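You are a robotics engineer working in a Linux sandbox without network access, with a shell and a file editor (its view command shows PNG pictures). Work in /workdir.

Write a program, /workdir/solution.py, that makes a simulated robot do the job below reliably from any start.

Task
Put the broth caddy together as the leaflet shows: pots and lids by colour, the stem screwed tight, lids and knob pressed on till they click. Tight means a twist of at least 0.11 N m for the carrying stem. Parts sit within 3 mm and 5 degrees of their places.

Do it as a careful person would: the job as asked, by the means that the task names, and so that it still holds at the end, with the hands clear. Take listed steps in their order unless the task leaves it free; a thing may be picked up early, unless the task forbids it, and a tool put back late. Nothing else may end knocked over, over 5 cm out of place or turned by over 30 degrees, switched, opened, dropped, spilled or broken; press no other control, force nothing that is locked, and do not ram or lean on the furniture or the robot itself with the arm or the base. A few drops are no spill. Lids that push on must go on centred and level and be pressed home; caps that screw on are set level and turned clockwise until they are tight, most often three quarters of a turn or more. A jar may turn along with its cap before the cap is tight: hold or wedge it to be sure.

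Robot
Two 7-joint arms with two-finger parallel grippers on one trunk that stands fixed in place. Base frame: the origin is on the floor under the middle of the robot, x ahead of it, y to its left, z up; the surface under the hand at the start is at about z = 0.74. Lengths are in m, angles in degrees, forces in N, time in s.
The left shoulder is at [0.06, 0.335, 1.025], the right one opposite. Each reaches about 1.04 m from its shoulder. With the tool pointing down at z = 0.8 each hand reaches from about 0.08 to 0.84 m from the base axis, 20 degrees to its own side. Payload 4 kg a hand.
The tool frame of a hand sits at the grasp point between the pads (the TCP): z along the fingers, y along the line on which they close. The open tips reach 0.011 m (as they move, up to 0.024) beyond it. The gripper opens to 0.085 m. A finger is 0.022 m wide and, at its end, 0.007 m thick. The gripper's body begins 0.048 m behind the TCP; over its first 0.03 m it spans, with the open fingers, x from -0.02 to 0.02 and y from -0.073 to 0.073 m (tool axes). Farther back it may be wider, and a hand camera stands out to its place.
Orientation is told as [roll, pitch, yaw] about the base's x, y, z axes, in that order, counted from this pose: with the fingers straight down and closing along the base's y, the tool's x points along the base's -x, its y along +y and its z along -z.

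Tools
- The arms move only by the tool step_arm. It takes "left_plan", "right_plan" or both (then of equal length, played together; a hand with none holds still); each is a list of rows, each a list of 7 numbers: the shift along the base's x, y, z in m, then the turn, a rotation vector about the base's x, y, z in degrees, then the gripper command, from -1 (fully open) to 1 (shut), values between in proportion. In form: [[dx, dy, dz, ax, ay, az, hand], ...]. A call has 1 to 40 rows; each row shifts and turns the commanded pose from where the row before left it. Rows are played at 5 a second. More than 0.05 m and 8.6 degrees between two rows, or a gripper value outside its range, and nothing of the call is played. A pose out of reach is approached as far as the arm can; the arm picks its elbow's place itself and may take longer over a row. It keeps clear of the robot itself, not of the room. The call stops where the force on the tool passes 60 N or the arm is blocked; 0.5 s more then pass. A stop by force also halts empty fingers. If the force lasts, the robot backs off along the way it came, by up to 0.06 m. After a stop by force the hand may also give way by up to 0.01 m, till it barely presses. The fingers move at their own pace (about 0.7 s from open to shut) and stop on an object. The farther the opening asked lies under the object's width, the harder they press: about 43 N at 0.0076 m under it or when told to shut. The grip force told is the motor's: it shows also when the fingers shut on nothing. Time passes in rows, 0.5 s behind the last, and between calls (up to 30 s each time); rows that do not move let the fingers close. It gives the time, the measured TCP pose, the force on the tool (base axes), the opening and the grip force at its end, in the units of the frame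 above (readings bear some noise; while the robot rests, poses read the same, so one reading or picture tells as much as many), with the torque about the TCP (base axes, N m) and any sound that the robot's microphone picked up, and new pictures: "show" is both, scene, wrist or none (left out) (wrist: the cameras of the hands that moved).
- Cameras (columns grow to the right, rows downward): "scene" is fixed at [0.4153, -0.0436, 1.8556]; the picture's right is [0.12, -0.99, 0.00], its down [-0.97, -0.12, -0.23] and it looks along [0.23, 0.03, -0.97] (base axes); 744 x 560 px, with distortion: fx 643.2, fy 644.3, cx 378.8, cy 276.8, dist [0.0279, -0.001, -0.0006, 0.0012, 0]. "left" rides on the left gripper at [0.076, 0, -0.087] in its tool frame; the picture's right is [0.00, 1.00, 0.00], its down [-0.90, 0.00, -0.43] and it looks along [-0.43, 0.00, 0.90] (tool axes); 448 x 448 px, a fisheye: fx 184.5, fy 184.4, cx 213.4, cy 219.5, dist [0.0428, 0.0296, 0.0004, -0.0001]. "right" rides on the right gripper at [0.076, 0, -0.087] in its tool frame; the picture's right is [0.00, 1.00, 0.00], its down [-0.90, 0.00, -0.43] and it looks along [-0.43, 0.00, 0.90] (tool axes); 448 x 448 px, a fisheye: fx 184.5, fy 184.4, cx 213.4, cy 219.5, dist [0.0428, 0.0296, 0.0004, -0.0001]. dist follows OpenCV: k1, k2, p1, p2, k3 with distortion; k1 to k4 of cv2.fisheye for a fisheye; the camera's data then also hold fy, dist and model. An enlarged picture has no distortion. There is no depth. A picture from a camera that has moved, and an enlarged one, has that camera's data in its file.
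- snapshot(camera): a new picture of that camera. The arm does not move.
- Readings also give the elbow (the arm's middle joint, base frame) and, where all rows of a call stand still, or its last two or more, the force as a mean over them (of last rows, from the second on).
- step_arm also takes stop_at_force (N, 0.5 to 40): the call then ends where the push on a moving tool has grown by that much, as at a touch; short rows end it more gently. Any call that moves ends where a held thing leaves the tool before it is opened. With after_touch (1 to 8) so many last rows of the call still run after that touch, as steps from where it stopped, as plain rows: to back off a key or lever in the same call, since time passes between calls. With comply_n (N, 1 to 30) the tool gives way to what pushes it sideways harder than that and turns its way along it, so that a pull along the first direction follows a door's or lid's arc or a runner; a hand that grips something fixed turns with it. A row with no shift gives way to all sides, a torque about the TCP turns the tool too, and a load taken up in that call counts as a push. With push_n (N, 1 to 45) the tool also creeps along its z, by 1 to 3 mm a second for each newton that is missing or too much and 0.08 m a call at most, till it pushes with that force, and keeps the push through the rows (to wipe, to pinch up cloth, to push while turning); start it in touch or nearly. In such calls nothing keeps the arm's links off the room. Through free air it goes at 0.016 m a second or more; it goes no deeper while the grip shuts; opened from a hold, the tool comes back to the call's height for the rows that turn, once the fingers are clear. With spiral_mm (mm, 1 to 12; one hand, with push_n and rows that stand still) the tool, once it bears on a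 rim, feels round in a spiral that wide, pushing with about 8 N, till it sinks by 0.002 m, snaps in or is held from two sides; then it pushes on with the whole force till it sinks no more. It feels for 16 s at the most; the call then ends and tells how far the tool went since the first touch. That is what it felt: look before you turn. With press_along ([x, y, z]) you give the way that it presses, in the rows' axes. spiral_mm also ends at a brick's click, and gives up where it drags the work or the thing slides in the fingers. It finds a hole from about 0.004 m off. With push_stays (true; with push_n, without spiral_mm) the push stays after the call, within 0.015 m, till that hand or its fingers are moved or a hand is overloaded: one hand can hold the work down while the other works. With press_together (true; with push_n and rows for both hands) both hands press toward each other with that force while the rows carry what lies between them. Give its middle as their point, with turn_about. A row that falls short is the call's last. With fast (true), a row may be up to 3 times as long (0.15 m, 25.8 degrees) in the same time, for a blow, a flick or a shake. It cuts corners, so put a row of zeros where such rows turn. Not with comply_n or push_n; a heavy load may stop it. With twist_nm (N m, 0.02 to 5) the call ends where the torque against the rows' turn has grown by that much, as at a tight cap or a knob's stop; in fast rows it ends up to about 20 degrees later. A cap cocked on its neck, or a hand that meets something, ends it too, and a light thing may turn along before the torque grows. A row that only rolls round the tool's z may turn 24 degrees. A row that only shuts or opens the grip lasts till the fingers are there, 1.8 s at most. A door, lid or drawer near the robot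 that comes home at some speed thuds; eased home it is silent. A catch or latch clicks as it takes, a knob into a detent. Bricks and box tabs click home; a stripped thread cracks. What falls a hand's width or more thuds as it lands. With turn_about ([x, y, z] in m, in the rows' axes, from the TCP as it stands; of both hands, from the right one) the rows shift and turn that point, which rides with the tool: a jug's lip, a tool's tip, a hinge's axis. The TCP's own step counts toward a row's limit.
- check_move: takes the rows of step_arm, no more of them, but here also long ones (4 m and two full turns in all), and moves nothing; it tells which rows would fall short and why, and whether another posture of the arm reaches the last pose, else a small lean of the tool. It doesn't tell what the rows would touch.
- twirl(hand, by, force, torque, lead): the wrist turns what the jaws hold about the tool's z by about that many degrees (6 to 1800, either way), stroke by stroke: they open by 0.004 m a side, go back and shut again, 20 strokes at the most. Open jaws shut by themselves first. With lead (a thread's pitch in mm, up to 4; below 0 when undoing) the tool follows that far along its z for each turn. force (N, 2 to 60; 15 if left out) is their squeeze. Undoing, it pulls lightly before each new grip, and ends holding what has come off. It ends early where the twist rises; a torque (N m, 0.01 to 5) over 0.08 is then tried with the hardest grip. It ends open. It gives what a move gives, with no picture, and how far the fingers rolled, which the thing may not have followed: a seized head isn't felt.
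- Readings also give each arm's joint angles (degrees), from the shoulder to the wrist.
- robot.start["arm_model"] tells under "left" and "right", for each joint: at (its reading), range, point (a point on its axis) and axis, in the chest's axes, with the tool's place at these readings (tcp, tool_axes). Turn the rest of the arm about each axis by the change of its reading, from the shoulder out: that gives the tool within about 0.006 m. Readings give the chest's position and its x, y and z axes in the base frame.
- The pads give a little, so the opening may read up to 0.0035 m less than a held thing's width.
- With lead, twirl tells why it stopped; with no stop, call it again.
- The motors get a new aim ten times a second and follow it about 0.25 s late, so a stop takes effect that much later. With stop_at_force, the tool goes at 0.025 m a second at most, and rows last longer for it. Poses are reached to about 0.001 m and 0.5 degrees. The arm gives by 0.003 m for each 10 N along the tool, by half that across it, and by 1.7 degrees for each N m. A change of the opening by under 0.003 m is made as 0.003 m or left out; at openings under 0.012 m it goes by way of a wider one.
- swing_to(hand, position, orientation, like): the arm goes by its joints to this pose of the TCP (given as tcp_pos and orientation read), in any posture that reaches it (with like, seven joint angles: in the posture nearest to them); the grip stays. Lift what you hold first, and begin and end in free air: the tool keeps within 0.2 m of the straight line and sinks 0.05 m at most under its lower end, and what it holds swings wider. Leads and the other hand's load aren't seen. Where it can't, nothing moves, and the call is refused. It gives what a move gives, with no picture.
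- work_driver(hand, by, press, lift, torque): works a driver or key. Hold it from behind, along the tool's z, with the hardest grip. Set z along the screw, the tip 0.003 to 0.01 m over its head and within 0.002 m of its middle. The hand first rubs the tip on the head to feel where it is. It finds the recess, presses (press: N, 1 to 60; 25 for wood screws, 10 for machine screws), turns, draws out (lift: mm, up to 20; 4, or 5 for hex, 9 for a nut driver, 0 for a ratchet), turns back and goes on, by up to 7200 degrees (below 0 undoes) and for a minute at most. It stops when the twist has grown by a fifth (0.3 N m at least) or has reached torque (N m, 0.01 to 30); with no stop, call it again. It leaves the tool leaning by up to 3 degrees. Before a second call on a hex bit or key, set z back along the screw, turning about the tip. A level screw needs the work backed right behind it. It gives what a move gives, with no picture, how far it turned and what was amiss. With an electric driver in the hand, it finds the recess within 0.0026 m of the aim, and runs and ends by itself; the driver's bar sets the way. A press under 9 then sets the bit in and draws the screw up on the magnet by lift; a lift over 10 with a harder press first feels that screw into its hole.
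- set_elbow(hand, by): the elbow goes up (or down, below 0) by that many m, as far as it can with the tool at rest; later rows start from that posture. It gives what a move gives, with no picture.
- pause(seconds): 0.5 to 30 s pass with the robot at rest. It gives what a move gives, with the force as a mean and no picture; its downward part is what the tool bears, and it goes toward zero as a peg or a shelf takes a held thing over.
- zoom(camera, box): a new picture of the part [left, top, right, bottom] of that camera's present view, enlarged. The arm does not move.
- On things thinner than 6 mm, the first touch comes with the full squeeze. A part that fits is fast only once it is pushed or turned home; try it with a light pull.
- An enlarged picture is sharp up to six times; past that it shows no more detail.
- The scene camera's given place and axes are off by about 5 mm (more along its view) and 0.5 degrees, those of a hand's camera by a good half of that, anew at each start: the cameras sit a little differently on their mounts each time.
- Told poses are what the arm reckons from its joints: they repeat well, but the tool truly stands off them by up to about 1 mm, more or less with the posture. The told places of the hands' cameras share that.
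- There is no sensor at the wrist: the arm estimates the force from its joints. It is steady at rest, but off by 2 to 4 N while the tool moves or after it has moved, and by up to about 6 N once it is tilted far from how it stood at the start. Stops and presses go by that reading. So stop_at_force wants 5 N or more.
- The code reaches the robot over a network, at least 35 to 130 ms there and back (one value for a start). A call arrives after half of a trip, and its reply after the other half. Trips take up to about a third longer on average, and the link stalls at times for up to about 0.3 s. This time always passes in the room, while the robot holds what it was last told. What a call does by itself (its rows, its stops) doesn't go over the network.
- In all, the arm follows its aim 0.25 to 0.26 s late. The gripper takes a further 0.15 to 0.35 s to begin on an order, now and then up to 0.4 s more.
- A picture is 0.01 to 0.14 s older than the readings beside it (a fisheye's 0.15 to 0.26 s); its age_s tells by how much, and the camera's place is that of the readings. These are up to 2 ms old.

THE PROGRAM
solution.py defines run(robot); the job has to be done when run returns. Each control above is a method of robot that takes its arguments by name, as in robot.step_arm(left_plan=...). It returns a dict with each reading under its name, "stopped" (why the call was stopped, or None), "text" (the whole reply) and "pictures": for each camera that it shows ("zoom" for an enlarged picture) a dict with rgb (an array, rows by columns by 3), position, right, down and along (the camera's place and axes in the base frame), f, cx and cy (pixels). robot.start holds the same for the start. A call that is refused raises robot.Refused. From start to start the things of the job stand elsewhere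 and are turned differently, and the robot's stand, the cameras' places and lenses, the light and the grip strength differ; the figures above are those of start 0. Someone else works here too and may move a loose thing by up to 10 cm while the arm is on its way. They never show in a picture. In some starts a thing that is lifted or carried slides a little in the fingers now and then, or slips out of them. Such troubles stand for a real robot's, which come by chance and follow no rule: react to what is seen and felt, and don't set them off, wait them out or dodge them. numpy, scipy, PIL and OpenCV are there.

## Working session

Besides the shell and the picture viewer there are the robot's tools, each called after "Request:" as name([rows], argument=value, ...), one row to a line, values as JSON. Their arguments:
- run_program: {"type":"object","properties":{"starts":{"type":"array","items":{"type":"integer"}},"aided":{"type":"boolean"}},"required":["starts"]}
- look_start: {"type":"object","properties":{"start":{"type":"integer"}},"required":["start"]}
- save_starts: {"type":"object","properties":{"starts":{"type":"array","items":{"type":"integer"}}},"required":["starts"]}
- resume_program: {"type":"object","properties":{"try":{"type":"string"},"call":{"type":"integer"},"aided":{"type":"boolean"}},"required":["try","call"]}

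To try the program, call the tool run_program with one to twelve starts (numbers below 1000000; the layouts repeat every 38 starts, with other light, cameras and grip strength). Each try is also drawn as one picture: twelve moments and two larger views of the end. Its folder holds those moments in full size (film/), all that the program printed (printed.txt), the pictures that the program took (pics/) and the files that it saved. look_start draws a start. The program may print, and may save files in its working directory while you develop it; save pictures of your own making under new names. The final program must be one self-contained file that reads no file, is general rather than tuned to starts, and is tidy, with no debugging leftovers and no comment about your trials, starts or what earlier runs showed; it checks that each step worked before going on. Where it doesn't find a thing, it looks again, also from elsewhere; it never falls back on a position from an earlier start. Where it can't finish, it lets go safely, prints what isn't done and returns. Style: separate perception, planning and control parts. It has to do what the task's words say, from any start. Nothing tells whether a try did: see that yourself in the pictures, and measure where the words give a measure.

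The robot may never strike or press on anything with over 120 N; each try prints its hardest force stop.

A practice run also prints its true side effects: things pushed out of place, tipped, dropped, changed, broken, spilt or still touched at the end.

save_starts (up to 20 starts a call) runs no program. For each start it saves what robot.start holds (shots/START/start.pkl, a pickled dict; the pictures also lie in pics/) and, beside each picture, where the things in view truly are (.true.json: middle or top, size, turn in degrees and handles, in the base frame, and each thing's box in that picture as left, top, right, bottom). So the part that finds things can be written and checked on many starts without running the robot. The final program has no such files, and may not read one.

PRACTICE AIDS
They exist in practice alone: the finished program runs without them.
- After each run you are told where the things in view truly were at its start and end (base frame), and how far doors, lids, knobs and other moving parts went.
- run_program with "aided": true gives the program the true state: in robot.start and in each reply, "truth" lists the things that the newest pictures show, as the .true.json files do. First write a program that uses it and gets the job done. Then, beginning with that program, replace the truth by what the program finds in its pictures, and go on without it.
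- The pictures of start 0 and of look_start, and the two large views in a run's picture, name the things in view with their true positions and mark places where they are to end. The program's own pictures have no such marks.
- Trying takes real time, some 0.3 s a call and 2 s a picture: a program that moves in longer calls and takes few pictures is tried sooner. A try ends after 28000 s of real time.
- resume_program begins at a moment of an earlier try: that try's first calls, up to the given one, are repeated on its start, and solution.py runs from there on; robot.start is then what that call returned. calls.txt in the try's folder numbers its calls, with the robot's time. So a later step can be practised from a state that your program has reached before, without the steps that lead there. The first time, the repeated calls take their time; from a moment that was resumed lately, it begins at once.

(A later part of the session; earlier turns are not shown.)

Request:
run_program(starts=[2,21,32], aided=true)

```text
start 2: the program ran to its end; ended at 612 s after 329 calls; force stops 20, the hardest at 76 N; side effects: caddy lid white is still touched; picture: runs/010_start2/film.png
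truly, at the start (base frame, m): broth caddy middle [0.591, -0.066, 0.759], turned -86.0 degrees; red broth pot middle [0.61, 0.152, 0.777], turned -90.0 degrees; yellow broth pot middle [0.477, 0.323, 0.777], turned 68.0 degrees; green broth pot middle [0.635, 0.254, 0.777], turned 129.0 degrees; blue broth pot middle [0.561, 0.364, 0.774], turned -161.0 degrees; white broth pot middle [0.45, 0.126, 0.773], turned -116.0 degrees; carrying stem middle [0.716, 0.157, 0.76], turned 127.0 degrees; carrying knob middle [0.754, -0.447, 0.76], turned 173.0 degrees; red pot lid middle [0.485, -0.401, 0.76], turned 167.0 degrees; yellow pot lid middle [0.736, -0.26, 0.76], turned 30.0 degrees; green pot lid middle [0.61, -0.272, 0.76], turned -90.0 degrees; blue pot lid middle [0.675, -0.458, 0.76], turned -164.0 degrees; white pot lid middle [0.543, -0.257, 0.76], turned -5.0 degrees; lid board middle [0.63, -0.332, 0.744], turned -90.0 degrees; pot board middle [0.63, 0.212, 0.744], turned -90.0 degrees
truly, at the end (base frame, m): broth caddy middle [0.592, -0.066, 0.759], turned -87.0 degrees; red broth pot middle [0.541, -0.108, 0.773], turned -153.0 degrees; yellow broth pot middle [0.617, -0.129, 0.773], turned 141.0 degrees; green broth pot middle [0.66, -0.063, 0.773], turned -166.0 degrees; blue broth pot middle [0.61, -0.001, 0.773], turned -168.0 degrees; white broth pot middle [0.46, -0.439, 0.912], turned 12.0 degrees; carrying stem middle [0.592, -0.066, 0.811], turned -19.0 degrees; carrying knob middle [0.754, -0.447, 0.76], turned 173.0 degrees; red pot lid middle [0.485, -0.401, 0.76], turned 167.0 degrees; yellow pot lid middle [0.736, -0.26, 0.76], turned 30.0 degrees; green pot lid middle [0.61, -0.272, 0.76], turned -90.0 degrees; blue pot lid middle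 [0.675, -0.458, 0.76], turned -164.0 degrees; white pot lid middle [0.46, -0.439, 0.947], turned -53.0 degrees; lid board middle [0.63, -0.332, 0.744], turned -90.0 degrees; pot board middle [0.63, 0.212, 0.744], turned -90.0 degrees
n the tool passed its limit at 65 N (the readings are from after the stop); the commanded pose is now the measured one
[282] blue lid: the arm can't get there
[283] blue lid: the arm was stopped on its way: stopped in row 2 (right hand): the force on the tool passed its limit at 65 N (the readings are from after the stop); the commanded pose is now the measured one
[287] green lid: the arm can't get there
[288] green lid: the arm was stopped on its way: stopped in row 2 (right hand): the force on the tool passed its limit at 65 N (the readings are from after the stop); the commanded pose is now the measured one
[292] yellow lid: the arm can't get there
[293] yellow lid: the arm was stopped on its way: stopped in row 2 (right hand): the force on the tool passed its limit at 65 N (the readings are from after the stop); the commanded pose is now the measured one
[297] red lid: the arm can't get there
[298] red lid: the arm was stopped on its way: stopped in row 2 (right hand): the force on the tool passed its limit at 65 N (the readings are from after the stop); the commanded pose is now the measured one
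[302] white lid: the arm can't get there
[303] white lid: the arm was stopped on its way: stopped in row 2 (right hand): the force on the tool passed its limit at 66 N (the readings are from after the stop); the commanded pose is now the measured one
[307] blue lid: the arm can't get there
[308] blue lid: the arm was stopped on its way: stopped in row 2 (right hand): the force on the tool passed its limit at 66 N (the readings are from after the stop); the commanded pose is now the measured one
[312] green lid: the arm can't get there
[313] green lid: the arm was stopped on its way: stopped in row 2 (right hand): the force on the tool passed its limit at 65 N (the readings are from after the stop); the commanded pose is now the measured one
[317] yellow lid: the arm can't get there
[318] yellow lid: the arm was stopped on its way: stopped in row 2 (right hand): the force on the tool passed its limit at 64 N (the readings are from after the stop); the commanded pose is now the measured one
[322] red lid: the arm can't get there
[323] red lid: the arm was stopped on its way: stopped in row 2 (right hand): the force on the tool passed its limit at 64 N (the readings are from after the stop); the commanded pose is now the measured one
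[327] While clearing the hands: the arm can't get there
[329] Not done: white lid, blue lid, green lid, yellow lid, red lid, knob

start 21: the program ran to its end; ended at 628 s after 357 calls; force stops 26, the hardest at 80 N; side effects: caddy lid white is still touched; picture: runs/010_start21/film.png
truly, at the start (base frame, m): broth caddy middle [0.587, -0.057, 0.759], turned -97.0 degrees; red broth pot middle [0.61, 0.152, 0.777], turned -90.0 degrees; yellow broth pot middle [0.474, 0.337, 0.777], turned 89.0 degrees; green broth pot middle [0.718, 0.245, 0.777], turned -103.0 degrees; blue broth pot middle [0.57, 0.367, 0.773], turned 95.0 degrees; white broth pot middle [0.459, 0.13, 0.775], turned 142.0 degrees; carrying stem middle [0.705, 0.14, 0.761], turned -33.0 degrees; carrying knob middle [0.731, -0.418, 0.76], turned 74.0 degrees; red pot lid middle [0.526, -0.481, 0.756], turned 60.0 degrees; yellow pot lid middle [0.7, -0.272, 0.76], turned -90.0 degrees; green pot lid middle [0.61, -0.272, 0.76], turned -90.0 degrees; blue pot lid middle [0.656, -0.471, 0.759], turned -133.0 degrees; white pot lid middle [0.531, -0.257, 0.76], turned 175.0 degrees; lid board middle [0.63, -0.332, 0.744], turned -90.0 degrees; pot board middle [0.63, 0.212, 0.744], turned -90.0 degrees
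truly, at the end (base frame, m): broth caddy middle [0.588, -0.059, 0.759], turned -99.0 degrees; red broth pot middle [0.529, -0.09, 0.773], turned -116.0 degrees; yellow broth pot middle [0.599, -0.124, 0.773], turned -178.0 degrees; green broth pot middle [0.655, -0.069, 0.773], turned -50.0 degrees; blue broth pot middle [0.618, 0.001, 0.773], turned -164.0 degrees; white broth pot middle [0.459, -0.435, 0.911], turned 30.0 degrees; carrying stem middle [0.588, -0.059, 0.811], turned -147.0 degrees; carrying knob middle [0.731, -0.418, 0.76], turned 74.0 degrees; red pot lid middle [0.526, -0.481, 0.756], turned 60.0 degrees; yellow pot lid middle [0.7, -0.272, 0.76], turned -90.0 degrees; green pot lid middle [0.61, -0.272, 0.76], turned -90.0 degrees; blue pot lid middle [0.656, -0.471, 0.759], turned -133.0 degrees; white pot lid middle [0.459, -0.436, 0.945], turned 178.0 degrees; lid board middle [0.63, -0.332, 0.744], turned -90.0 degrees; broth cube pack middle [0.51, 0.66, 0.749], turned -6.0 degrees; pot board middle [0.63, 0.212, 0.744], turned -90.0 degrees
truly, parts that move: brown mailer right inner wall turns from 90 (shut) to 0 (open) degrees: 0 at the start, 0 to 0 on the way, 0 at the end; brown mailer right lid wing turns from 90 (shut) to 0 (open) degrees: 0 at the start, 0 to 0 on the way, 0 at the end; brown mailer right back ear turns from 90 (shut) to 0 (open) degrees: 0 at the start, 0 to 0 on the way, 0 at the end
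 in row 2 (right hand): the force on the tool passed its limit at 60 N (the readings are from after the stop); the commanded pose is now the measured one
[316] yellow lid: the arm was stopped on its way: stopped in row 2 (right hand): the force on the tool passed its limit at 61 N (the readings are from after the stop); the commanded pose is now the measured one
[320] red lid: the arm can't get there
[321] red lid: the arm was stopped on its way: stopped in row 2 (right hand): the force on the tool passed its limit at 68 N (the readings are from after the stop); the commanded pose is now the measured one
[325] white lid: the arm can't get there
[326] white lid: the arm was stopped on its way: stopped in row 2 (right hand): the force on the tool passed its limit at 69 N (the readings are from after the stop); the commanded pose is now the measured one
[330] blue lid: the arm was stopped on its way: stopped in row 2 (right hand): the force on the tool passed its limit at 60 N (the readings are from after the stop); the commanded pose is now the measured one
[334] blue lid: the arm can't get there
[335] green lid: the arm was stopped on its way: stopped in row 2 (right hand): the force on the tool passed its limit at 70 N (the readings are from after the stop); the commanded pose is now the measured one
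[339] green lid: the arm was stopped on its way: stopped in row 2 (right hand): the force on the tool passed its limit at 62 N (the readings are from after the stop); the commanded pose is now the measured one
[343] yellow lid: the arm was stopped on its way: stopped in row 2 (right hand): the force on the tool passed its limit at 62 N (the readings are from after the stop); the commanded pose is now the measured one
[347] yellow lid: the arm was stopped on its way: stopped in row 2 (right hand): the force on the tool passed its limit at 62 N (the readings are from after the stop); the commanded pose is now the measured one
[351] red lid: the arm was stopped on its way: stopped in row 2 (right hand): the force on the tool passed its limit at 62 N (the readings are from after the stop); the commanded pose is now the measured one
[355] red lid: the arm can't get there
[356] While clearing the hands: the arm was stopped on its way: stopped in row 2 (right hand): the force on the tool passed its limit at 72 N (the readings are from after the stop); the commanded pose is now the measured one
[357] Not done: white lid, blue lid, green lid, yellow lid, red lid, knob

start 32: the program ran to its end; ended at 840 s after 435 calls; force stops 0; side effects: none; picture: runs/010_start32/film.png
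truly, at the start (base frame, m): broth caddy middle [0.568, -0.054, 0.759], turned -84.0 degrees; red broth pot middle [0.61, 0.152, 0.777], turned -90.0 degrees; yellow broth pot middle [0.454, 0.304, 0.774], turned -171.0 degrees; green broth pot middle [0.635, 0.369, 0.773], turned -40.0 degrees; blue broth pot middle [0.559, 0.359, 0.775], turned -177.0 degrees; white broth pot middle [0.484, 0.125, 0.777], turned 148.0 degrees; carrying stem middle [0.7, 0.152, 0.792], turned -90.0 degrees; carrying knob middle [0.787, -0.436, 0.76], turned -10.0 degrees; red pot lid middle [0.538, -0.481, 0.756], turned -13.0 degrees; yellow pot lid middle [0.739, -0.26, 0.76], turned -86.0 degrees; green pot lid middle [0.61, -0.272, 0.76], turned -90.0 degrees; blue pot lid middle [0.651, -0.441, 0.76], turned -27.0 degrees; white pot lid middle [0.528, -0.307, 0.76], turned -55.0 degrees; pot board middle [0.63, 0.212, 0.744], turned -90.0 degrees; lid board middle [0.63, -0.332, 0.744], turned -90.0 degrees
truly, at the end (base frame, m): broth caddy middle [0.567, -0.055, 0.759], turned -84.0 degrees; red broth pot middle [0.518, -0.099, 0.773], turned -150.0 degrees; yellow broth pot middle [0.595, -0.116, 0.773], turned 94.0 degrees; green broth pot middle [0.634, -0.047, 0.773], turned -2.0 degrees; blue broth pot middle [0.581, 0.011, 0.773], turned -106.0 degrees; white broth pot middle [0.51, -0.022, 0.773], turned 177.0 degrees; carrying stem middle [0.567, -0.055, 0.811], turned -117.0 degrees; carrying knob middle [0.787, -0.436, 0.76], turned -10.0 degrees; red pot lid middle [0.538, -0.481, 0.756], turned -13.0 degrees; yellow pot lid middle [0.739, -0.26, 0.76], turned -86.0 degrees; green pot lid middle [0.61, -0.272, 0.76], turned -90.0 degrees; blue pot lid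 middle [0.651, -0.441, 0.76], turned -27.0 degrees; white pot lid middle [0.528, -0.307, 0.76], turned -55.0 degrees; lid board middle [0.63, -0.332, 0.744], turned -90.0 degrees; broth cube pack middle [0.51, 0.66, 0.749], turned -6.0 degrees; pot board middle [0.63, 0.212, 0.744], turned -90.0 degrees
truly, parts that move: brown mailer right inner wall turns from 90 (shut) to 0 (open) degrees: 0 at the start, 0 to 0 on the way, 0 at the end; brown mailer right back ear turns from 90 (shut) to 0 (open) degrees: 0 at the start, 0 to 0 on the way, 0 at the end
[124] blue pot: it does not show in its place
[156] blue pot: it is not to be seen
[202] red pot: it slipped out of the fingers
[251] blue pot: it is not to be seen
[284] blue pot: it is not to be seen
[335] blue pot: it is not to be seen
[368] blue pot: it is not to be seen
[401] blue pot: it is not to be seen
[434] blue pot: it is not to be seen
[435] Not done: blue pot, white lid, blue lid, green lid, yellow lid, red lid, knob
```

```bash
cd /workdir && awk '/advance white lid/{f=1} f' runs/010_start2/log.txt | head -62 | cut -c1-260
```

```text
 201  457.9 ==== advance white lid
 201  457.9 > approach ['white lid']
 201  457.9  < transfer white lid right held [0.     0.     0.0295] slant 0 pick [ 0.5445 -0.2579  0.7875] lean 0 yaw -45 place [ 0.5365 -0.0303  0.8373] lean 0 yaw -168 goal None cost 1.3 cpu 0.1
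 202  461.3    .step_ R 12r  -> [ 0.5444 -0.2584  0.8572] [-0.5, -0.1, -44.7] F[-0.7, 0.6, 0.4] w0.0367  
 203  461.3  < track_part white lid [ 0.5448 -0.2582  0.7593] tilt 0.4@157 ERR [ 1.8 -1.2 -0.7] truetilt 0 yaw -5.0 sup 0.89 vis 1.00 cpu 1.5
 203  461.3  < transfer white lid right held [0.     0.     0.0295] slant 0 pick [ 0.5446 -0.2581  0.7889] lean 0 yaw -45 place [ 0.5365 -0.0303  0.8373] lean 0 yaw -168 goal None cost 1.3 cpu 0.1
 203  461.3 > pick_up []
 204  464.0    .step_ R 2r  -> [ 0.5441 -0.258   0.8436] [0.2, -0.3, -45.2] F[0.3, -1.1, 0.3] w0.0367  
 205  467.0    .step_ R 7r {'stop_at_force': 12} -> [ 0.5448 -0.2581  0.789 ] [0.2, -0.3, -45.2] F[2.2, -0.8, -0.4] w0.0367  
 206  468.2    .step_ R 1r  -> [ 0.5449 -0.258   0.7893] [0.1, -0.3, -45.2] F[2.1, -0.4, 0.1] w0.0209  
 207  469.3    .step_ R 2r  -> [ 0.5446 -0.258   0.829 ] [0.2, -0.3, -45.2] F[0.2, -0.4, -0.7] w0.0209  
 207  469.3 > put_in []
 208  474.6    .step_ R 23r  -> [ 0.5368 -0.0301  0.9326] [-0.1, 0.0, -167.9] F[1.8, -1.8, -0.1] w0.0209  
 209  474.6  < track_caddy True [ 0.5928 -0.0673  0.766 ] tilt 0.0@0 ERR [ 0.8 -1.3  0. ] truetilt 0 yaw -88.0 az 2.0 z 0.7657 sup 0.92 vis 0.66 cpu 0.1
 210  476.1    .step_ R 3r  -> [ 0.5374 -0.0299  0.8832] [-0.1, 0.0, -167.9] F[0.9, 0.0, 0.0] w0.0209  
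 211  476.1  < measure_seat [ 0.5377 -0.0302  0.8077] (nominal [ 0.5372 -0.0298  0.8077]) sup 0.79 vis 0.57 cpu 0.0
 212  476.1  < measure_load held [0.0031 0.002  0.0304] [-0.0042 -0.0076 -1.    ] -> [ 0.5409 -0.0311  0.8528] tilt 0.4@138 ERR [ 0.9 -1.1 -0.2] truetilt 0 yaw -128.0 sup 0.88 vis 0.79 cpu 0.1
 212  476.1  > lower_in ['right', array([ 0.5344, -0.0291,  0.8382]), 0.006, 0.0035]
 213  477.7     .step_ R 2r  -> [ 0.5344 -0.0294  0.856 ] [-0.1, -0.6, -168.2] F[0.3, -2.4, 1.0] w0.0209  
 214  478.7     .step_ R 2r  -> [ 0.5348 -0.0292  0.8488] [-0.5, -0.3, -168.2] F[-0.2, -1.2, 1.3] w0.0209  
 215  479.8     .step_ R 2r  -> [ 0.534  -0.0286  0.8501] [-0.3, 0.2, -167.6] F[0.7, -1.6, 0.5] w0.0209  
 216  480.8     .step_ R 2r  -> [ 0.5347 -0.0293  0.8482] [-0.5, -0.3, -168.2] F[0.5, -2.0, 0.1] w0.0209  
 217  482.3     .step_ R 3r {'stop_at_force': 7} -> [ 0.5349 -0.029   0.8384] [-0.5, -0.3, -168.2] F[0.5, -1.7, 1.2] w0.0209 STOP[stopped in row 3 (right hand): the force on the tool changed by as much as was asked; the commanded pose now lies on the row's lin
 217  482.3  > press_until_click ['right', 0]
 218  483.8     .step_ R 4r {'push_n': 15} -> [ 0.5355 -0.0283  0.8379] [-0.5, -0.1, -168.2] F[-3.1, -4.3, 15.2] w0.0209  
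 219  485.2     .step_ R 4r {'push_n': 25} -> [ 0.5355 -0.028   0.8362] [-0.7, 0.2, -168.1] F[-5.9, -5.6, 23.9] w0.0209  heard: snap
 220  486.6     .step_ R 4r {'push_n': 35} -> [ 0.5381 -0.0266  0.8322] [-0.9, 0.7, -168.1] F[-3.0, -3.7, 27.2] w0.0203  
 221  488.1     .step_ R 4r {'push_n': 1} -> [ 0.5364 -0.0279  0.8317] [-0.8, 0.1, -168.2] F[2.0, -0.1, 2.2] w0.0203  
 222  489.1    .step_ R 2r  -> [ 0.5326 -0.0304  0.863 ] [-0.1, -0.7, -168.2] F[0.5, -1.0, -1.6] w0.0203  
 222  489.1 !  put_in it did not click
 222  489.1 PRINT white lid: it did not click
 222  489.1 > put_down ['right']
 223  493.0    .step_ R 16r  -> [0.3685 0.0785 0.8274] [-0.7, 0.1, -109.6] F[0.1, -1.9, 11.1] w0.0203  
 224  494.1    .step_ R 2r  -> [0.3685 0.079  0.8273] [-0.5, 0.1, -110.0] F[-0.6, -3.3, 19.5] w0.0203  
 225  495.1    .step_ R 2r  -> [0.3684 0.0796 0.8273] [0.1, 0.0, -110.1] F[0.5, -4.4, 26.6] w0.0203  
 226  496.2    .step_ R 2r  -> [0.3689 0.0792 0.8262] [-0.3, 0.4, -110.0] F[0.1, -1.7, 32.5] w0.0203  
 227  496.2  < measure_load held [-0.0035  0.002   0.0273] [ 0.0241 -0.0047 -0.9997] -> [0.3695 0.0754 0.7988] tilt 1.0@68 ERR [ 0.5 -4.6 -4.2] truetilt 0 yaw -72.0 sup 0.62 vis 0.73 cpu 1.6
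 228  502.0    .step_ R 17r  -> [0.3665 0.0808 0.8264] [0.0, -0.2, -50.1] F[0.6, -2.3, 3.3] w0.0203 STOP[stopped in row 17 (right hand): the force on the tool passed its limit at 76 N (the readings are from after the stop); the commanded pose is now the measur
 228  502.0 !  put_down the arm was stopped on its way: stopped in row 17 (right hand): the force on the tool passed its limit at 76 N (the readings are from after the stop); the commanded pose is now the measured one
 228  502.0 PRINT white lid: the arm was stopped on its way: stopped in row 17 (right hand): the force on the tool passed its limit at 76 N (the readings are from after the stop); the commanded pose is now the measured one
 228  502.0 > put_down ['right']
 229  503.1    .step_ R 2r  -> [0.3677 0.0816 0.8265] [-0.1, 0.7, -50.1] F[-1.6, -4.2, 16.8] w0.0203  stops so far: 1, the hardest at 76 N
 230  504.1    .step_ R 2r  -> [0.3679 0.0819 0.8264] [0.1, 1.1, -50.1] F[-1.7, -5.7, 28.4] w0.0203  stops so far: 1, the hardest at 76 N
 231  505.2    .step_ R 2r  -> [0.3681 0.0822 0.8262] [0.2, 1.4, -50.1] F[-1.2, -6.2, 40.6] w0.0203  stops so far: 1, the hardest at 76 N
 232  506.2    .step_ R 2r  -> [0.368  0.0829 0.8262] [0.1, 1.2, -49.9] F[-1.2, -7.2, 52.3] w0.0203  stops so far: 1, the hardest at 76 N
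 232  506.2 !  put_down the arm can't get there
 232  506.2 PRINT blue lid: the arm can't get there
 232  506.2 > put_down ['right']
 233  507.3    .step_ R 2r  -> [0.3688 0.0836 0.8269] [0.0, 1.3, -49.9] F[-1.7, -2.3, 4.3] w0.0203 STOP[stopped in row 2 (right hand): the force on the tool passed its limit at 63 N (the readings are from after the stop); the commanded pose is now the measured
 233  507.3 !  put_down the arm was stopped on its way: stopped in row 2 (right hand): the force on the tool passed its limit at 63 N (the readings are from after the stop); the commanded pose is now the measured one
 233  507.3 PRINT blue lid: the arm was stopped on its way: stopped in row 2 (right hand): the force on the tool passed its limit at 63 N (the readings are from after the stop); the commanded pose is now the measured one
 233  507.3 > put_down ['right']
 234  508.4    .step_ R 2r  -> [0.3686 0.0834 0.8267] [0.3, 1.4, -49.9] F[-0.8, -2.4, 16.1] w0.0203  stops so far: 2, the hardest at 76 N
 235  509.4    .step_ R 2r  -> [0.3683 0.0838 0.8264] [0.3, 1.1, -50.3] F[-0.1, -2.8, 28.1] w0.0203  stops so far: 2, the hardest at 76 N
 236  510.5    .step_ R 2r  -> [0.3686 0.0835 0.8262] [0.4, 1.5, -49.8] F[0.6, -0.3, 39.3] w0.0203  stops so far: 2, the hardest at 76 N
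 237  511.5    .step_ R 2r  -> [0.3684 0.0834 0.8261] [0.3, 1.5, -49.8] F[0.8, 0.2, 50.2] w0.0203  stops so far: 2, the hardest at 76 N
 237  511.5 !  put_down the arm can't get there
 237  511.5 PRINT green lid: the arm can't get there
 237  511.5 > put_down ['right']
 238  512.6    .step_ R 2r  -> [0.3682 0.0834 0.8267] [0.1, 1.1, -50.1] F[-0.9, -1.5, 4.4] w0.0203 STOP[stopped in row 2 (right hand): the force on the tool passed its limit at 61 N (the readings are from after the stop); the commanded pose is now the measured
 238  512.6 !  put_down the arm was stopped on its way: stopped in row 2 (right hand): the force on the tool passed its limit at 61 N (the readings are from after the stop); the commanded pose is now the measured one
 238  512.6 PRINT green lid: the arm was stopped on its way: stopped in row 2 (right hand): the force on the tool passed its limit at 61 N (the readings are from after the stop); the commanded pose is now the measured one
```

```bash
cd /workdir && sed -n '1,/advance white pot/p' runs/010_start2/log.txt | cut -c1-230
```

```text
   0    0.0 > calibrate left
   1    3.6    .step_ R 15r  -> [ 0.4602 -0.4401  0.9695] [-0.2, 0.0, -89.8] F[0.9, -0.4, -0.5] w0.0851  
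   2    7.2    .step_ L 15r  -> [0.5996 0.0002 0.9597] [0.0, -0.1, 89.8] F[1.5, 0.0, 0.3] w0.0851  
   4    7.2   < track_caddy True [ 0.5902 -0.0688  0.766 ] tilt 0.0@0 ERR [-0.8 -2.8  0. ] truetilt 0 yaw -86.0 az 3.7 z 0.7651 sup 0.97 vis 0.99 cpu 0.0
   4    7.2  < find_caddy True [ 0.5902 -0.0688  0.766 ] tilt 0.0@0 ERR [-0.8 -2.8  0. ] truetilt 0 yaw -86.0 sup 0.97 vis 0.99 cpu 0.5
   5   10.8    .step_ L 11r  -> [ 0.5899 -0.0689  0.8994] [0.1, 0.0, 30.3] F[1.6, 0.3, 2.3] w0.0851  
   7   14.6    .step_ L 13r  -> [ 0.5894 -0.0692  0.9005] [0.1, 0.1, 119.9] F[1.8, -0.8, -0.3] w0.0851  
   9   18.4    .step_ L 13r  -> [ 0.5912 -0.0694  0.9014] [-0.1, 0.1, -150.1] F[-1.1, -0.9, 0.9] w0.0851  
  10   18.4 < calibrate [-0.0013  0.0027 -0.0001] [ 0.0578 -0.0862 -0.0147] caddy [ 0.592  -0.0668  0.766 ] tilt 0.0@0 ERR [ 1.  -0.8  0. ] truetilt 0 yaw -86.0 cpu 1.6
  11   23.2   .step_ L 18r  -> [0.6189 0.3    0.9593] [-0.2, -0.1, 90.2] F[-0.8, -0.9, 0.9] w0.0851  
  11   23.2 > find_parts ['stem', 'white pot', 'blue pot', 'green pot', 'yellow pot', 'red pot']
  13   23.2  < track_part blue pot [0.5632 0.3629 0.7747] tilt 14.0@91 ERR [ 2.2 -1.1  0.7] truetilt 14 yaw -161.0 sup 0.92 vis 1.00 cpu 1.0
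  14   23.2  < track_part green pot [0.6361 0.2539 0.7769] tilt 0.0@-129 ERR [ 1.1 -0.1 -0.1] truetilt 0 yaw 129.0 sup 0.91 vis 1.00 cpu 1.0
  15   23.2  < track_part yellow pot [0.4786 0.3231 0.7774] tilt 0.2@-112 ERR [1.6 0.1 0.4] truetilt 0 yaw 68.0 sup 0.95 vis 1.00 cpu 0.9
  16   23.2  < track_part red pot [0.611  0.152  0.7769] tilt 0.3@-160 ERR [ 1.   0.  -0.1] truetilt 0 yaw -90.0 sup 0.94 vis 1.00 cpu 0.9
  17   23.2  < track_part white pot None TRUE [0.45, 0.126, 0.773] sup 0.38 vis 0.84 cpu 0.8
  18   23.2  < track_part white pot None TRUE [0.45, 0.126, 0.773] sup 0.41 vis 1.00 cpu 0.7
  19   23.2  < track_part white pot None TRUE [0.45, 0.126, 0.773] sup 0.33 vis 1.00 cpu 0.9
  20   23.2  < track_part stem [0.7173 0.1563 0.7608] tilt 90.0@-171 ERR [ 1.3 -0.7  0.8] truetilt 90 yaw 127.0 sup 0.92 vis 1.00 cpu 0.8
  20   23.2 < find_parts missing ['white pot'] cpu 14.3
  21   40.9   .step_ L 8r  -> [0.6399 0.4799 0.9597] [0.3, -0.1, 89.9] F[-0.3, -0.8, 0.3] w0.0851  
  21   40.9 > find_parts ['white pot']
  22   40.9 < find_parts missing ['white pot'] cpu 2.1
  23   46.4   .step_ L 13r  -> [0.6204 0.0996 0.9597] [-0.1, 0.0, 90.0] F[0.8, -1.6, 1.0] w0.0851  
  23   46.4 > find_parts ['white pot']
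  25   46.4  < track_part white pot None TRUE [0.45, 0.126, 0.773] sup 0.35 vis 1.00 cpu 0.8
  26   46.4  < track_part white pot [0.4519 0.1261 0.7738] tilt 12.4@-179 ERR [1.9 0.1 0.8] truetilt 12 yaw -116.0 sup 0.94 vis 1.00 cpu 0.9
  26   46.4 < find_parts missing [] cpu 3.6
  26   46.4 > calibrate right
  27   53.6    .step_ L 13r  -> [0.4594 0.4399 0.9705] [-0.1, 0.0, 90.0] F[1.2, -1.7, 1.0] w0.0851  
  28   57.3    .step_ R 15r  -> [0.5997 0.0002 0.9608] [0.4, 0.1, -89.9] F[0.3, -1.9, -1.7] w0.0851  
  30   57.3   < track_caddy True [ 0.5923 -0.0723  0.766 ] tilt 0.0@0 ERR [ 1.3 -6.3  0. ] truetilt 0 yaw -86.0 az 3.6 z 0.7635 sup 0.94 vis 0.98 cpu 0.1
  30   57.3  < find_caddy True [ 0.5923 -0.0723  0.766 ] tilt 0.0@0 ERR [ 1.3 -6.3  0. ] truetilt 0 yaw -86.0 sup 0.94 vis 0.98 cpu 0.4
  31   60.8    .step_ R 11r  -> [ 0.5923 -0.0721  0.8998] [-0.2, 0.2, -29.7] F[0.1, -0.9, -0.3] w0.0851  
  33   64.5    .step_ R 13r  -> [ 0.5928 -0.0733  0.9002] [-0.1, -0.4, -120.2] F[1.1, -1.1, -0.8] w0.0851  
  35   68.2    .step_ R 13r  -> [ 0.5925 -0.0708  0.8999] [0.1, 0.4, 150.0] F[0.9, 0.5, -1.9] w0.0851  
  36   68.2 < calibrate [-0.0007 -0.0036 -0.0042] [-0.063   0.0577  0.0325] caddy [ 0.592  -0.0673  0.766 ] tilt 0.0@0 ERR [ 1.  -1.3  0. ] truetilt 0 yaw -86.0 cpu 1.5
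  37   73.1   .step_ R 19r  -> [ 0.6201 -0.3008  0.9589] [-0.1, 0.0, -89.9] F[1.3, -1.1, -0.8] w0.0851  
  37   73.1 > find_parts ['white lid', 'blue lid', 'green lid', 'yellow lid', 'red lid', 'knob']
  39   73.1  < track_part blue lid [ 0.6761 -0.4594  0.7595] tilt 0.0@-131 ERR [ 1.1 -1.4 -0.5] truetilt 0 yaw -164.0 sup 0.93 vis 1.00 cpu 1.1
  40   73.1  < track_part green lid [ 0.6116 -0.2732  0.7582] tilt 0.3@112 ERR [ 1.6 -1.2 -1.8] truetilt 0 yaw -90.0 sup 0.97 vis 1.00 cpu 1.1
  41   73.1  < track_part yellow lid [ 0.7378 -0.2614  0.7595] tilt 0.0@-109 ERR [ 1.8 -1.4 -0.5] truetilt 0 yaw 30.0 sup 0.81 vis 1.00 cpu 1.1
  42   73.1  < track_part red lid [ 0.4861 -0.4017  0.759 ] tilt 0.0@-162 ERR [ 1.1 -0.7 -1. ] truetilt 0 yaw 167.0 sup 0.94 vis 0.88 cpu 1.1
  43   73.1  < track_part white lid [ 0.5443 -0.258   0.758 ] tilt 0.3@31 ERR [ 1.3 -1.  -2. ] truetilt 0 yaw -5.0 sup 0.86 vis 1.00 cpu 1.2
  44   73.1  < track_part knob None TRUE [0.754, -0.447, 0.76] sup 0.40 vis 1.00 cpu 1.5
  44   73.1 < find_parts missing ['knob'] cpu 13.9
  45   90.2   .step_ R 8r  -> [ 0.6402 -0.4793  0.9606] [-0.1, -0.2, -90.0] F[1.1, 1.3, -1.2] w0.0851  
  45   90.2 > find_parts ['knob']
  47   90.2  < track_part knob [ 0.7572 -0.4492  0.758 ] tilt 10.8@156 ERR [ 3.2 -2.2 -2. ] truetilt 0 yaw 173.0 sup 0.89 vis 1.00 cpu 1.5
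  47   90.2 < find_parts missing [] cpu 3.3
  47   90.2 ==== advance stem
  47   90.2 > approach ['stem']
  47   90.2  < transfer stem left held [0.0134 0.     0.0288] slant 60 pick [0.6918 0.1509 0.779 ] lean 30 yaw -173 place [0.3872 0.0062 0.8105] lean 60 yaw -160 goal 0 cost 13.1 cpu 0.4
  48   96.4    .step_ R 8r  -> [ 0.46   -0.4399  0.9704] [0.2, 0.0, -90.0] F[0.3, 0.2, -1.6] w0.0851  
  49  100.3    .step_ L 16r  -> [0.6587 0.141  0.839 ] [-5.4, 29.9, -174.2] F[1.7, 0.4, 1.1] w0.0416  
  50  100.3  < track_part stem [0.7178 0.1557 0.7593] tilt 90.0@-171 ERR [ 1.8 -1.3 -0.7] truetilt 90 yaw 127.0 sup 0.90 vis 1.00 cpu 1.0
  50  100.3  < transfer stem left held [0.0134 0.     0.0288] slant 60 pick [0.6921 0.1518 0.7776] lean 30 yaw -171 place [0.3872 0.0062 0.8105] lean 60 yaw -160 goal 0 cost 12.8 cpu 0.4
  50  100.3 > pick_up []
  51  102.8    .step_ L 2r  -> [0.6646 0.1468 0.8248] [-0.4, 30.0, -171.5] F[1.9, 1.6, 1.4] w0.0416  
  52  105.8    .step_ L 7r {'stop_at_force': 12} -> [0.6926 0.1515 0.7771] [0.3, 30.0, -171.6] F[1.5, 0.8, 2.0] w0.0416  
  53  107.8    .step_ L 1r  -> [0.6925 0.1516 0.777 ] [0.2, 30.0, -171.6] F[1.6, 0.7, 2.4] w0.0252  
  54  108.8    .step_ L 2r  -> [0.6924 0.1512 0.8185] [-0.2, 30.2, -171.3] F[3.7, 0.8, -0.3] w0.0252  
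  54  108.8 > put_down ['left']
  55  113.3    .step_ L 19r  -> [ 0.3843 -0.0675  0.8496] [0.1, -59.9, -140.1] F[-1.3, -4.6, 2.5] w0.0252  
  56  113.3  < measure_load held [0.0137 0.0003 0.027 ] [-0.8675  0.0153 -0.4971] -> [ 0.3719 -0.0784  0.8242] tilt 0.9@-69 ERR [ 0.9 -0.4 -0.8] truetilt 1 yaw 40.0 sup 0.90 vis 0.87 cpu 0.1
  57  114.5    .step_ L 2r  -> [ 0.3829 -0.0688  0.8351] [2.0, -60.4, -141.7] F[0.2, -4.5, 1.3] w0.0252  
  58  116.7    .step_ L 5r {'stop_at_force': 7} -> [ 0.3823 -0.0692  0.8091] [1.9, -60.2, -141.7] F[0.4, -5.1, 2.1] w0.0252 STOP[stopped in row 5 (left hand): the force on the tool changed by as much as was asked; the commanded po
  58  116.7  > let_go ['left']
  59  117.9     .step_ L 1r  -> [ 0.3823 -0.0692  0.8091] [1.9, -60.2, -141.7] F[0.5, -5.3, 1.8] w0.0376  
  60  119.1     .step_ L 3r  -> [ 0.4292 -0.0292  0.8438] [1.9, -60.2, -141.8] F[-2.5, -4.8, -0.1] w0.0376  
  61  119.1  < track_part stem [ 0.3707 -0.0801  0.7836] tilt 0.4@174 ERR [ 1.7 -0.1 -0.4] truetilt 0 yaw 40.0 sup 0.90 vis 1.00 cpu 0.8
  61  119.1 ==== advance stem
  61  119.1 > approach ['stem']
  61  119.1  < transfer stem right held [0.     0.     0.0176] slant 0 pick [ 0.3705 -0.0801  0.8012] lean 0 yaw -86 place [ 0.592  -0.0673  0.8281] lean 0 yaw -146 goal None cost 1.6 cpu 0.0
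  62  125.5    .step_ L 24r  -> [0.4589 0.4401 0.97  ] [-0.1, -0.1, 90.3] F[0.9, -2.5, 0.1] w0.0376  
  63  128.8    .step_ R 13r  -> [ 0.3696 -0.0797  0.8703] [0.4, -0.1, -85.9] F[0.6, -1.1, 0.0] w0.0416  
  64  128.8  < track_part stem [ 0.3705 -0.081   0.7845] tilt 0.0@-160 ERR [ 1.5 -1.   0.5] truetilt 0 yaw 40.0 sup 0.86 vis 1.00 cpu 0.8
  64  128.8  < transfer stem right held [0.     0.     0.0176] slant 0 pick [ 0.3705 -0.081   0.8021] lean 0 yaw -85 place [ 0.592  -0.0673  0.8281] lean 0 yaw -146 goal None cost 1.6 cpu 0.0
  64  128.8 > pick_up []
  65  130.8    .step_ R 2r  -> [ 0.3705 -0.0815  0.8577] [0.0, 0.2, -84.9] F[2.3, -1.1, 0.1] w0.0416  
  66  133.9    .step_ R 7r {'stop_at_force': 12} -> [ 0.3706 -0.0807  0.8017] [0.0, 0.1, -84.4] F[1.5, -0.1, 0.1] w0.0416  
  67  135.6    .step_ R 1r  -> [ 0.3705 -0.0807  0.8017] [0.0, 0.1, -84.4] F[1.4, -0.1, 0.4] w0.0248  
  68  136.7    .step_ R 2r  -> [ 0.3699 -0.0811  0.8424] [0.1, -0.3, -84.3] F[1.1, 0.0, -0.8] w0.0248  
  68  136.7 > put_in []
  69  140.1    .step_ R 14r  -> [ 0.5922 -0.0675  0.9528] [0.0, 0.1, -146.5] F[0.2, -1.6, -0.8] w0.0248  
  70  140.1  < track_caddy True [ 0.5924 -0.0672  0.766 ] tilt 0.0@0 ERR [ 1.4 -1.2  0. ] truetilt 0 yaw -86.0 az 3.6 z 0.7656 sup 0.94 vis 0.92 cpu 0.1
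  71  141.6    .step_ R 3r  -> [ 0.5927 -0.0677  0.8802] [0.0, 0.1, -146.5] F[-0.2, -1.7, 0.2] w0.0248  
  72  141.6   < track_caddy True [ 0.592  -0.0672  0.766 ] tilt 0.0@0 ERR [ 1.  -1.2  0. ] truetilt 0 yaw -86.0 az 3.6 z 0.7656 sup 0.94 vis 0.81 cpu 0.1
  72  141.6  < measure_seat [ 0.592  -0.0672  0.8105] (nominal [ 0.592  -0.0672  0.8105]) sup 0.94 vis 0.81 cpu 0.1
  73  141.6  < measure_load held [0.0006 0.0012 0.018 ] [-0.0113 -0.0112 -0.9999] -> [ 0.5939 -0.0683  0.8622] tilt 1.0@173 ERR [-0.1 -1.3 -0.8] truetilt 0 yaw -22.0 sup 0.64 vis 0.83 cpu 1.0
  73  141.6  > lower_in ['right', array([ 0.5911, -0.0667,  0.8285]), 0.012, 0.008]
  74  144.1     .step_ R 2r  -> [ 0.5913 -0.0665  0.852 ] [-0.5, -0.9, -146.5] F[0.5, 0.4, -1.8] w0.0248  
  75  145.1     .step_ R 2r  -> [ 0.5915 -0.0667  0.8458] [-0.8, -0.4, -146.0] F[-0.1, -0.4, -0.3] w0.0248  
  76  146.2     .step_ R 2r  -> [ 0.5912 -0.0667  0.845 ] [-0.5, -0.8, -146.5] F[-0.5, 0.0, -0.9] w0.0248  
  77  147.2     .step_ R 2r  -> [ 0.5912 -0.0666  0.846 ] [-0.5, -0.8, -146.5] F[-0.5, -0.4, -1.5] w0.0248  
  78  148.9     .step_ R 4r {'stop_at_force': 7} -> [ 0.5904 -0.0657  0.8329] [-0.3, -0.4, -146.5] F[0.6, -2.2, 0.5] w0.0248 STOP[stopped in row 4 (right hand): the force on the tool changed by as much as was asked; the commanded 
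  78  148.9  > screw_tight ['right', array([ 0.5911, -0.0667,  0.8285])]
  79  152.8     .step_ L 16r  -> [0.5714 0.1651 0.9342] [43.8, -5.8, 177.7] F[0.2, -1.2, 1.3] w0.0  
  80  154.6     .step_ L 6r  -> [0.55   0.0279 0.8044] [43.8, -5.9, 177.7] F[0.4, -2.4, 0.4] w0.0  
  81  156.4     .step_ L 4r {'stop_at_force': 7} -> [0.5511 0.0276 0.7871] [43.9, -5.7, 177.6] F[-1.1, -2.4, 3.5] w0.0 STOP[stopped in row 4 (left hand): the force on the tool changed by as much as was asked; the commanded pose no
  82  157.8     .step_ L 4r {'push_n': 20, 'push_stays': True} -> [0.5512 0.0277 0.7866] [44.5, -5.3, 177.4] F[-6.4, 2.1, 21.0] w0.0  
  83  207.1     .twirl R 0r {'by': 720, 'force': 20, 'torque': 0.2, 'lead': 1.25} -> [ 0.5917 -0.0667  0.8315] [0.0, -0.7, 32.9] F[0.1, -1.4, 1.4] w0.0376  fingers rolled: 720.0 | strokes: 5
  84  208.2     .step_ R 2r  -> [ 0.5916 -0.0667  0.8316] [0.0, 0.0, 32.9] F[0.1, -1.9, 0.8] w0.0376  
  85  277.0     .twirl R 0r {'by': 720, 'force': 20, 'torque': 0.2, 'lead': 1.25} -> [ 0.5916 -0.0679  0.8298] [0.1, 0.0, 90.8] F[1.2, -0.8, 1.4] w0.0373 STOP[the twist at the wrist rose to the torque asked for] fingers rolled: 68
  86  278.1     .step_ R 2r  -> [ 0.5917 -0.067   0.8298] [0.1, 0.0, 90.8] F[1.5, -0.8, 1.4] w0.0373  
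  87  279.1     .step_ L 2r  -> [0.5489 0.0289 0.7996] [43.0, -6.4, 178.2] F[-1.6, -2.2, 0.6] w0.0  
  88  280.1     .step_ L 2r  -> [0.5507 0.0276 0.8101] [43.6, -6.0, 177.6] F[-1.0, -1.4, -1.2] w0.0  
  89  282.0     .step_ L 6r  -> [0.5708 0.1661 0.934 ] [43.8, -5.8, 177.4] F[-0.4, -2.2, 1.1] w0.0  
  90  285.9     .step_ L 16r  -> [0.4603 0.4392 0.9701] [0.1, 0.1, 90.1] F[-1.1, -0.2, 0.8] w0.0  
  90  285.9  > let_go ['right']
  91  287.1     .step_ R 1r  -> [ 0.5916 -0.067   0.8297] [0.2, 0.0, 90.8] F[1.8, -0.9, 1.5] w0.0491  
  92  288.3     .step_ R 3r  -> [ 0.5916 -0.0673  0.8999] [0.1, 0.0, 90.8] F[0.8, -1.4, -0.1] w0.0491  
  93  288.3  < is_home True stem [ 0.5922 -0.0675  0.8102] tilt 0.3@-175 ERR [ 1.2 -1.5 -0.8] truetilt 0 yaw -20.0 seat [ 0.592  -0.0672  0.8105] sup 0.89 vis 1.00 cpu 0.1
  93  288.3 ==== advance white pot
```

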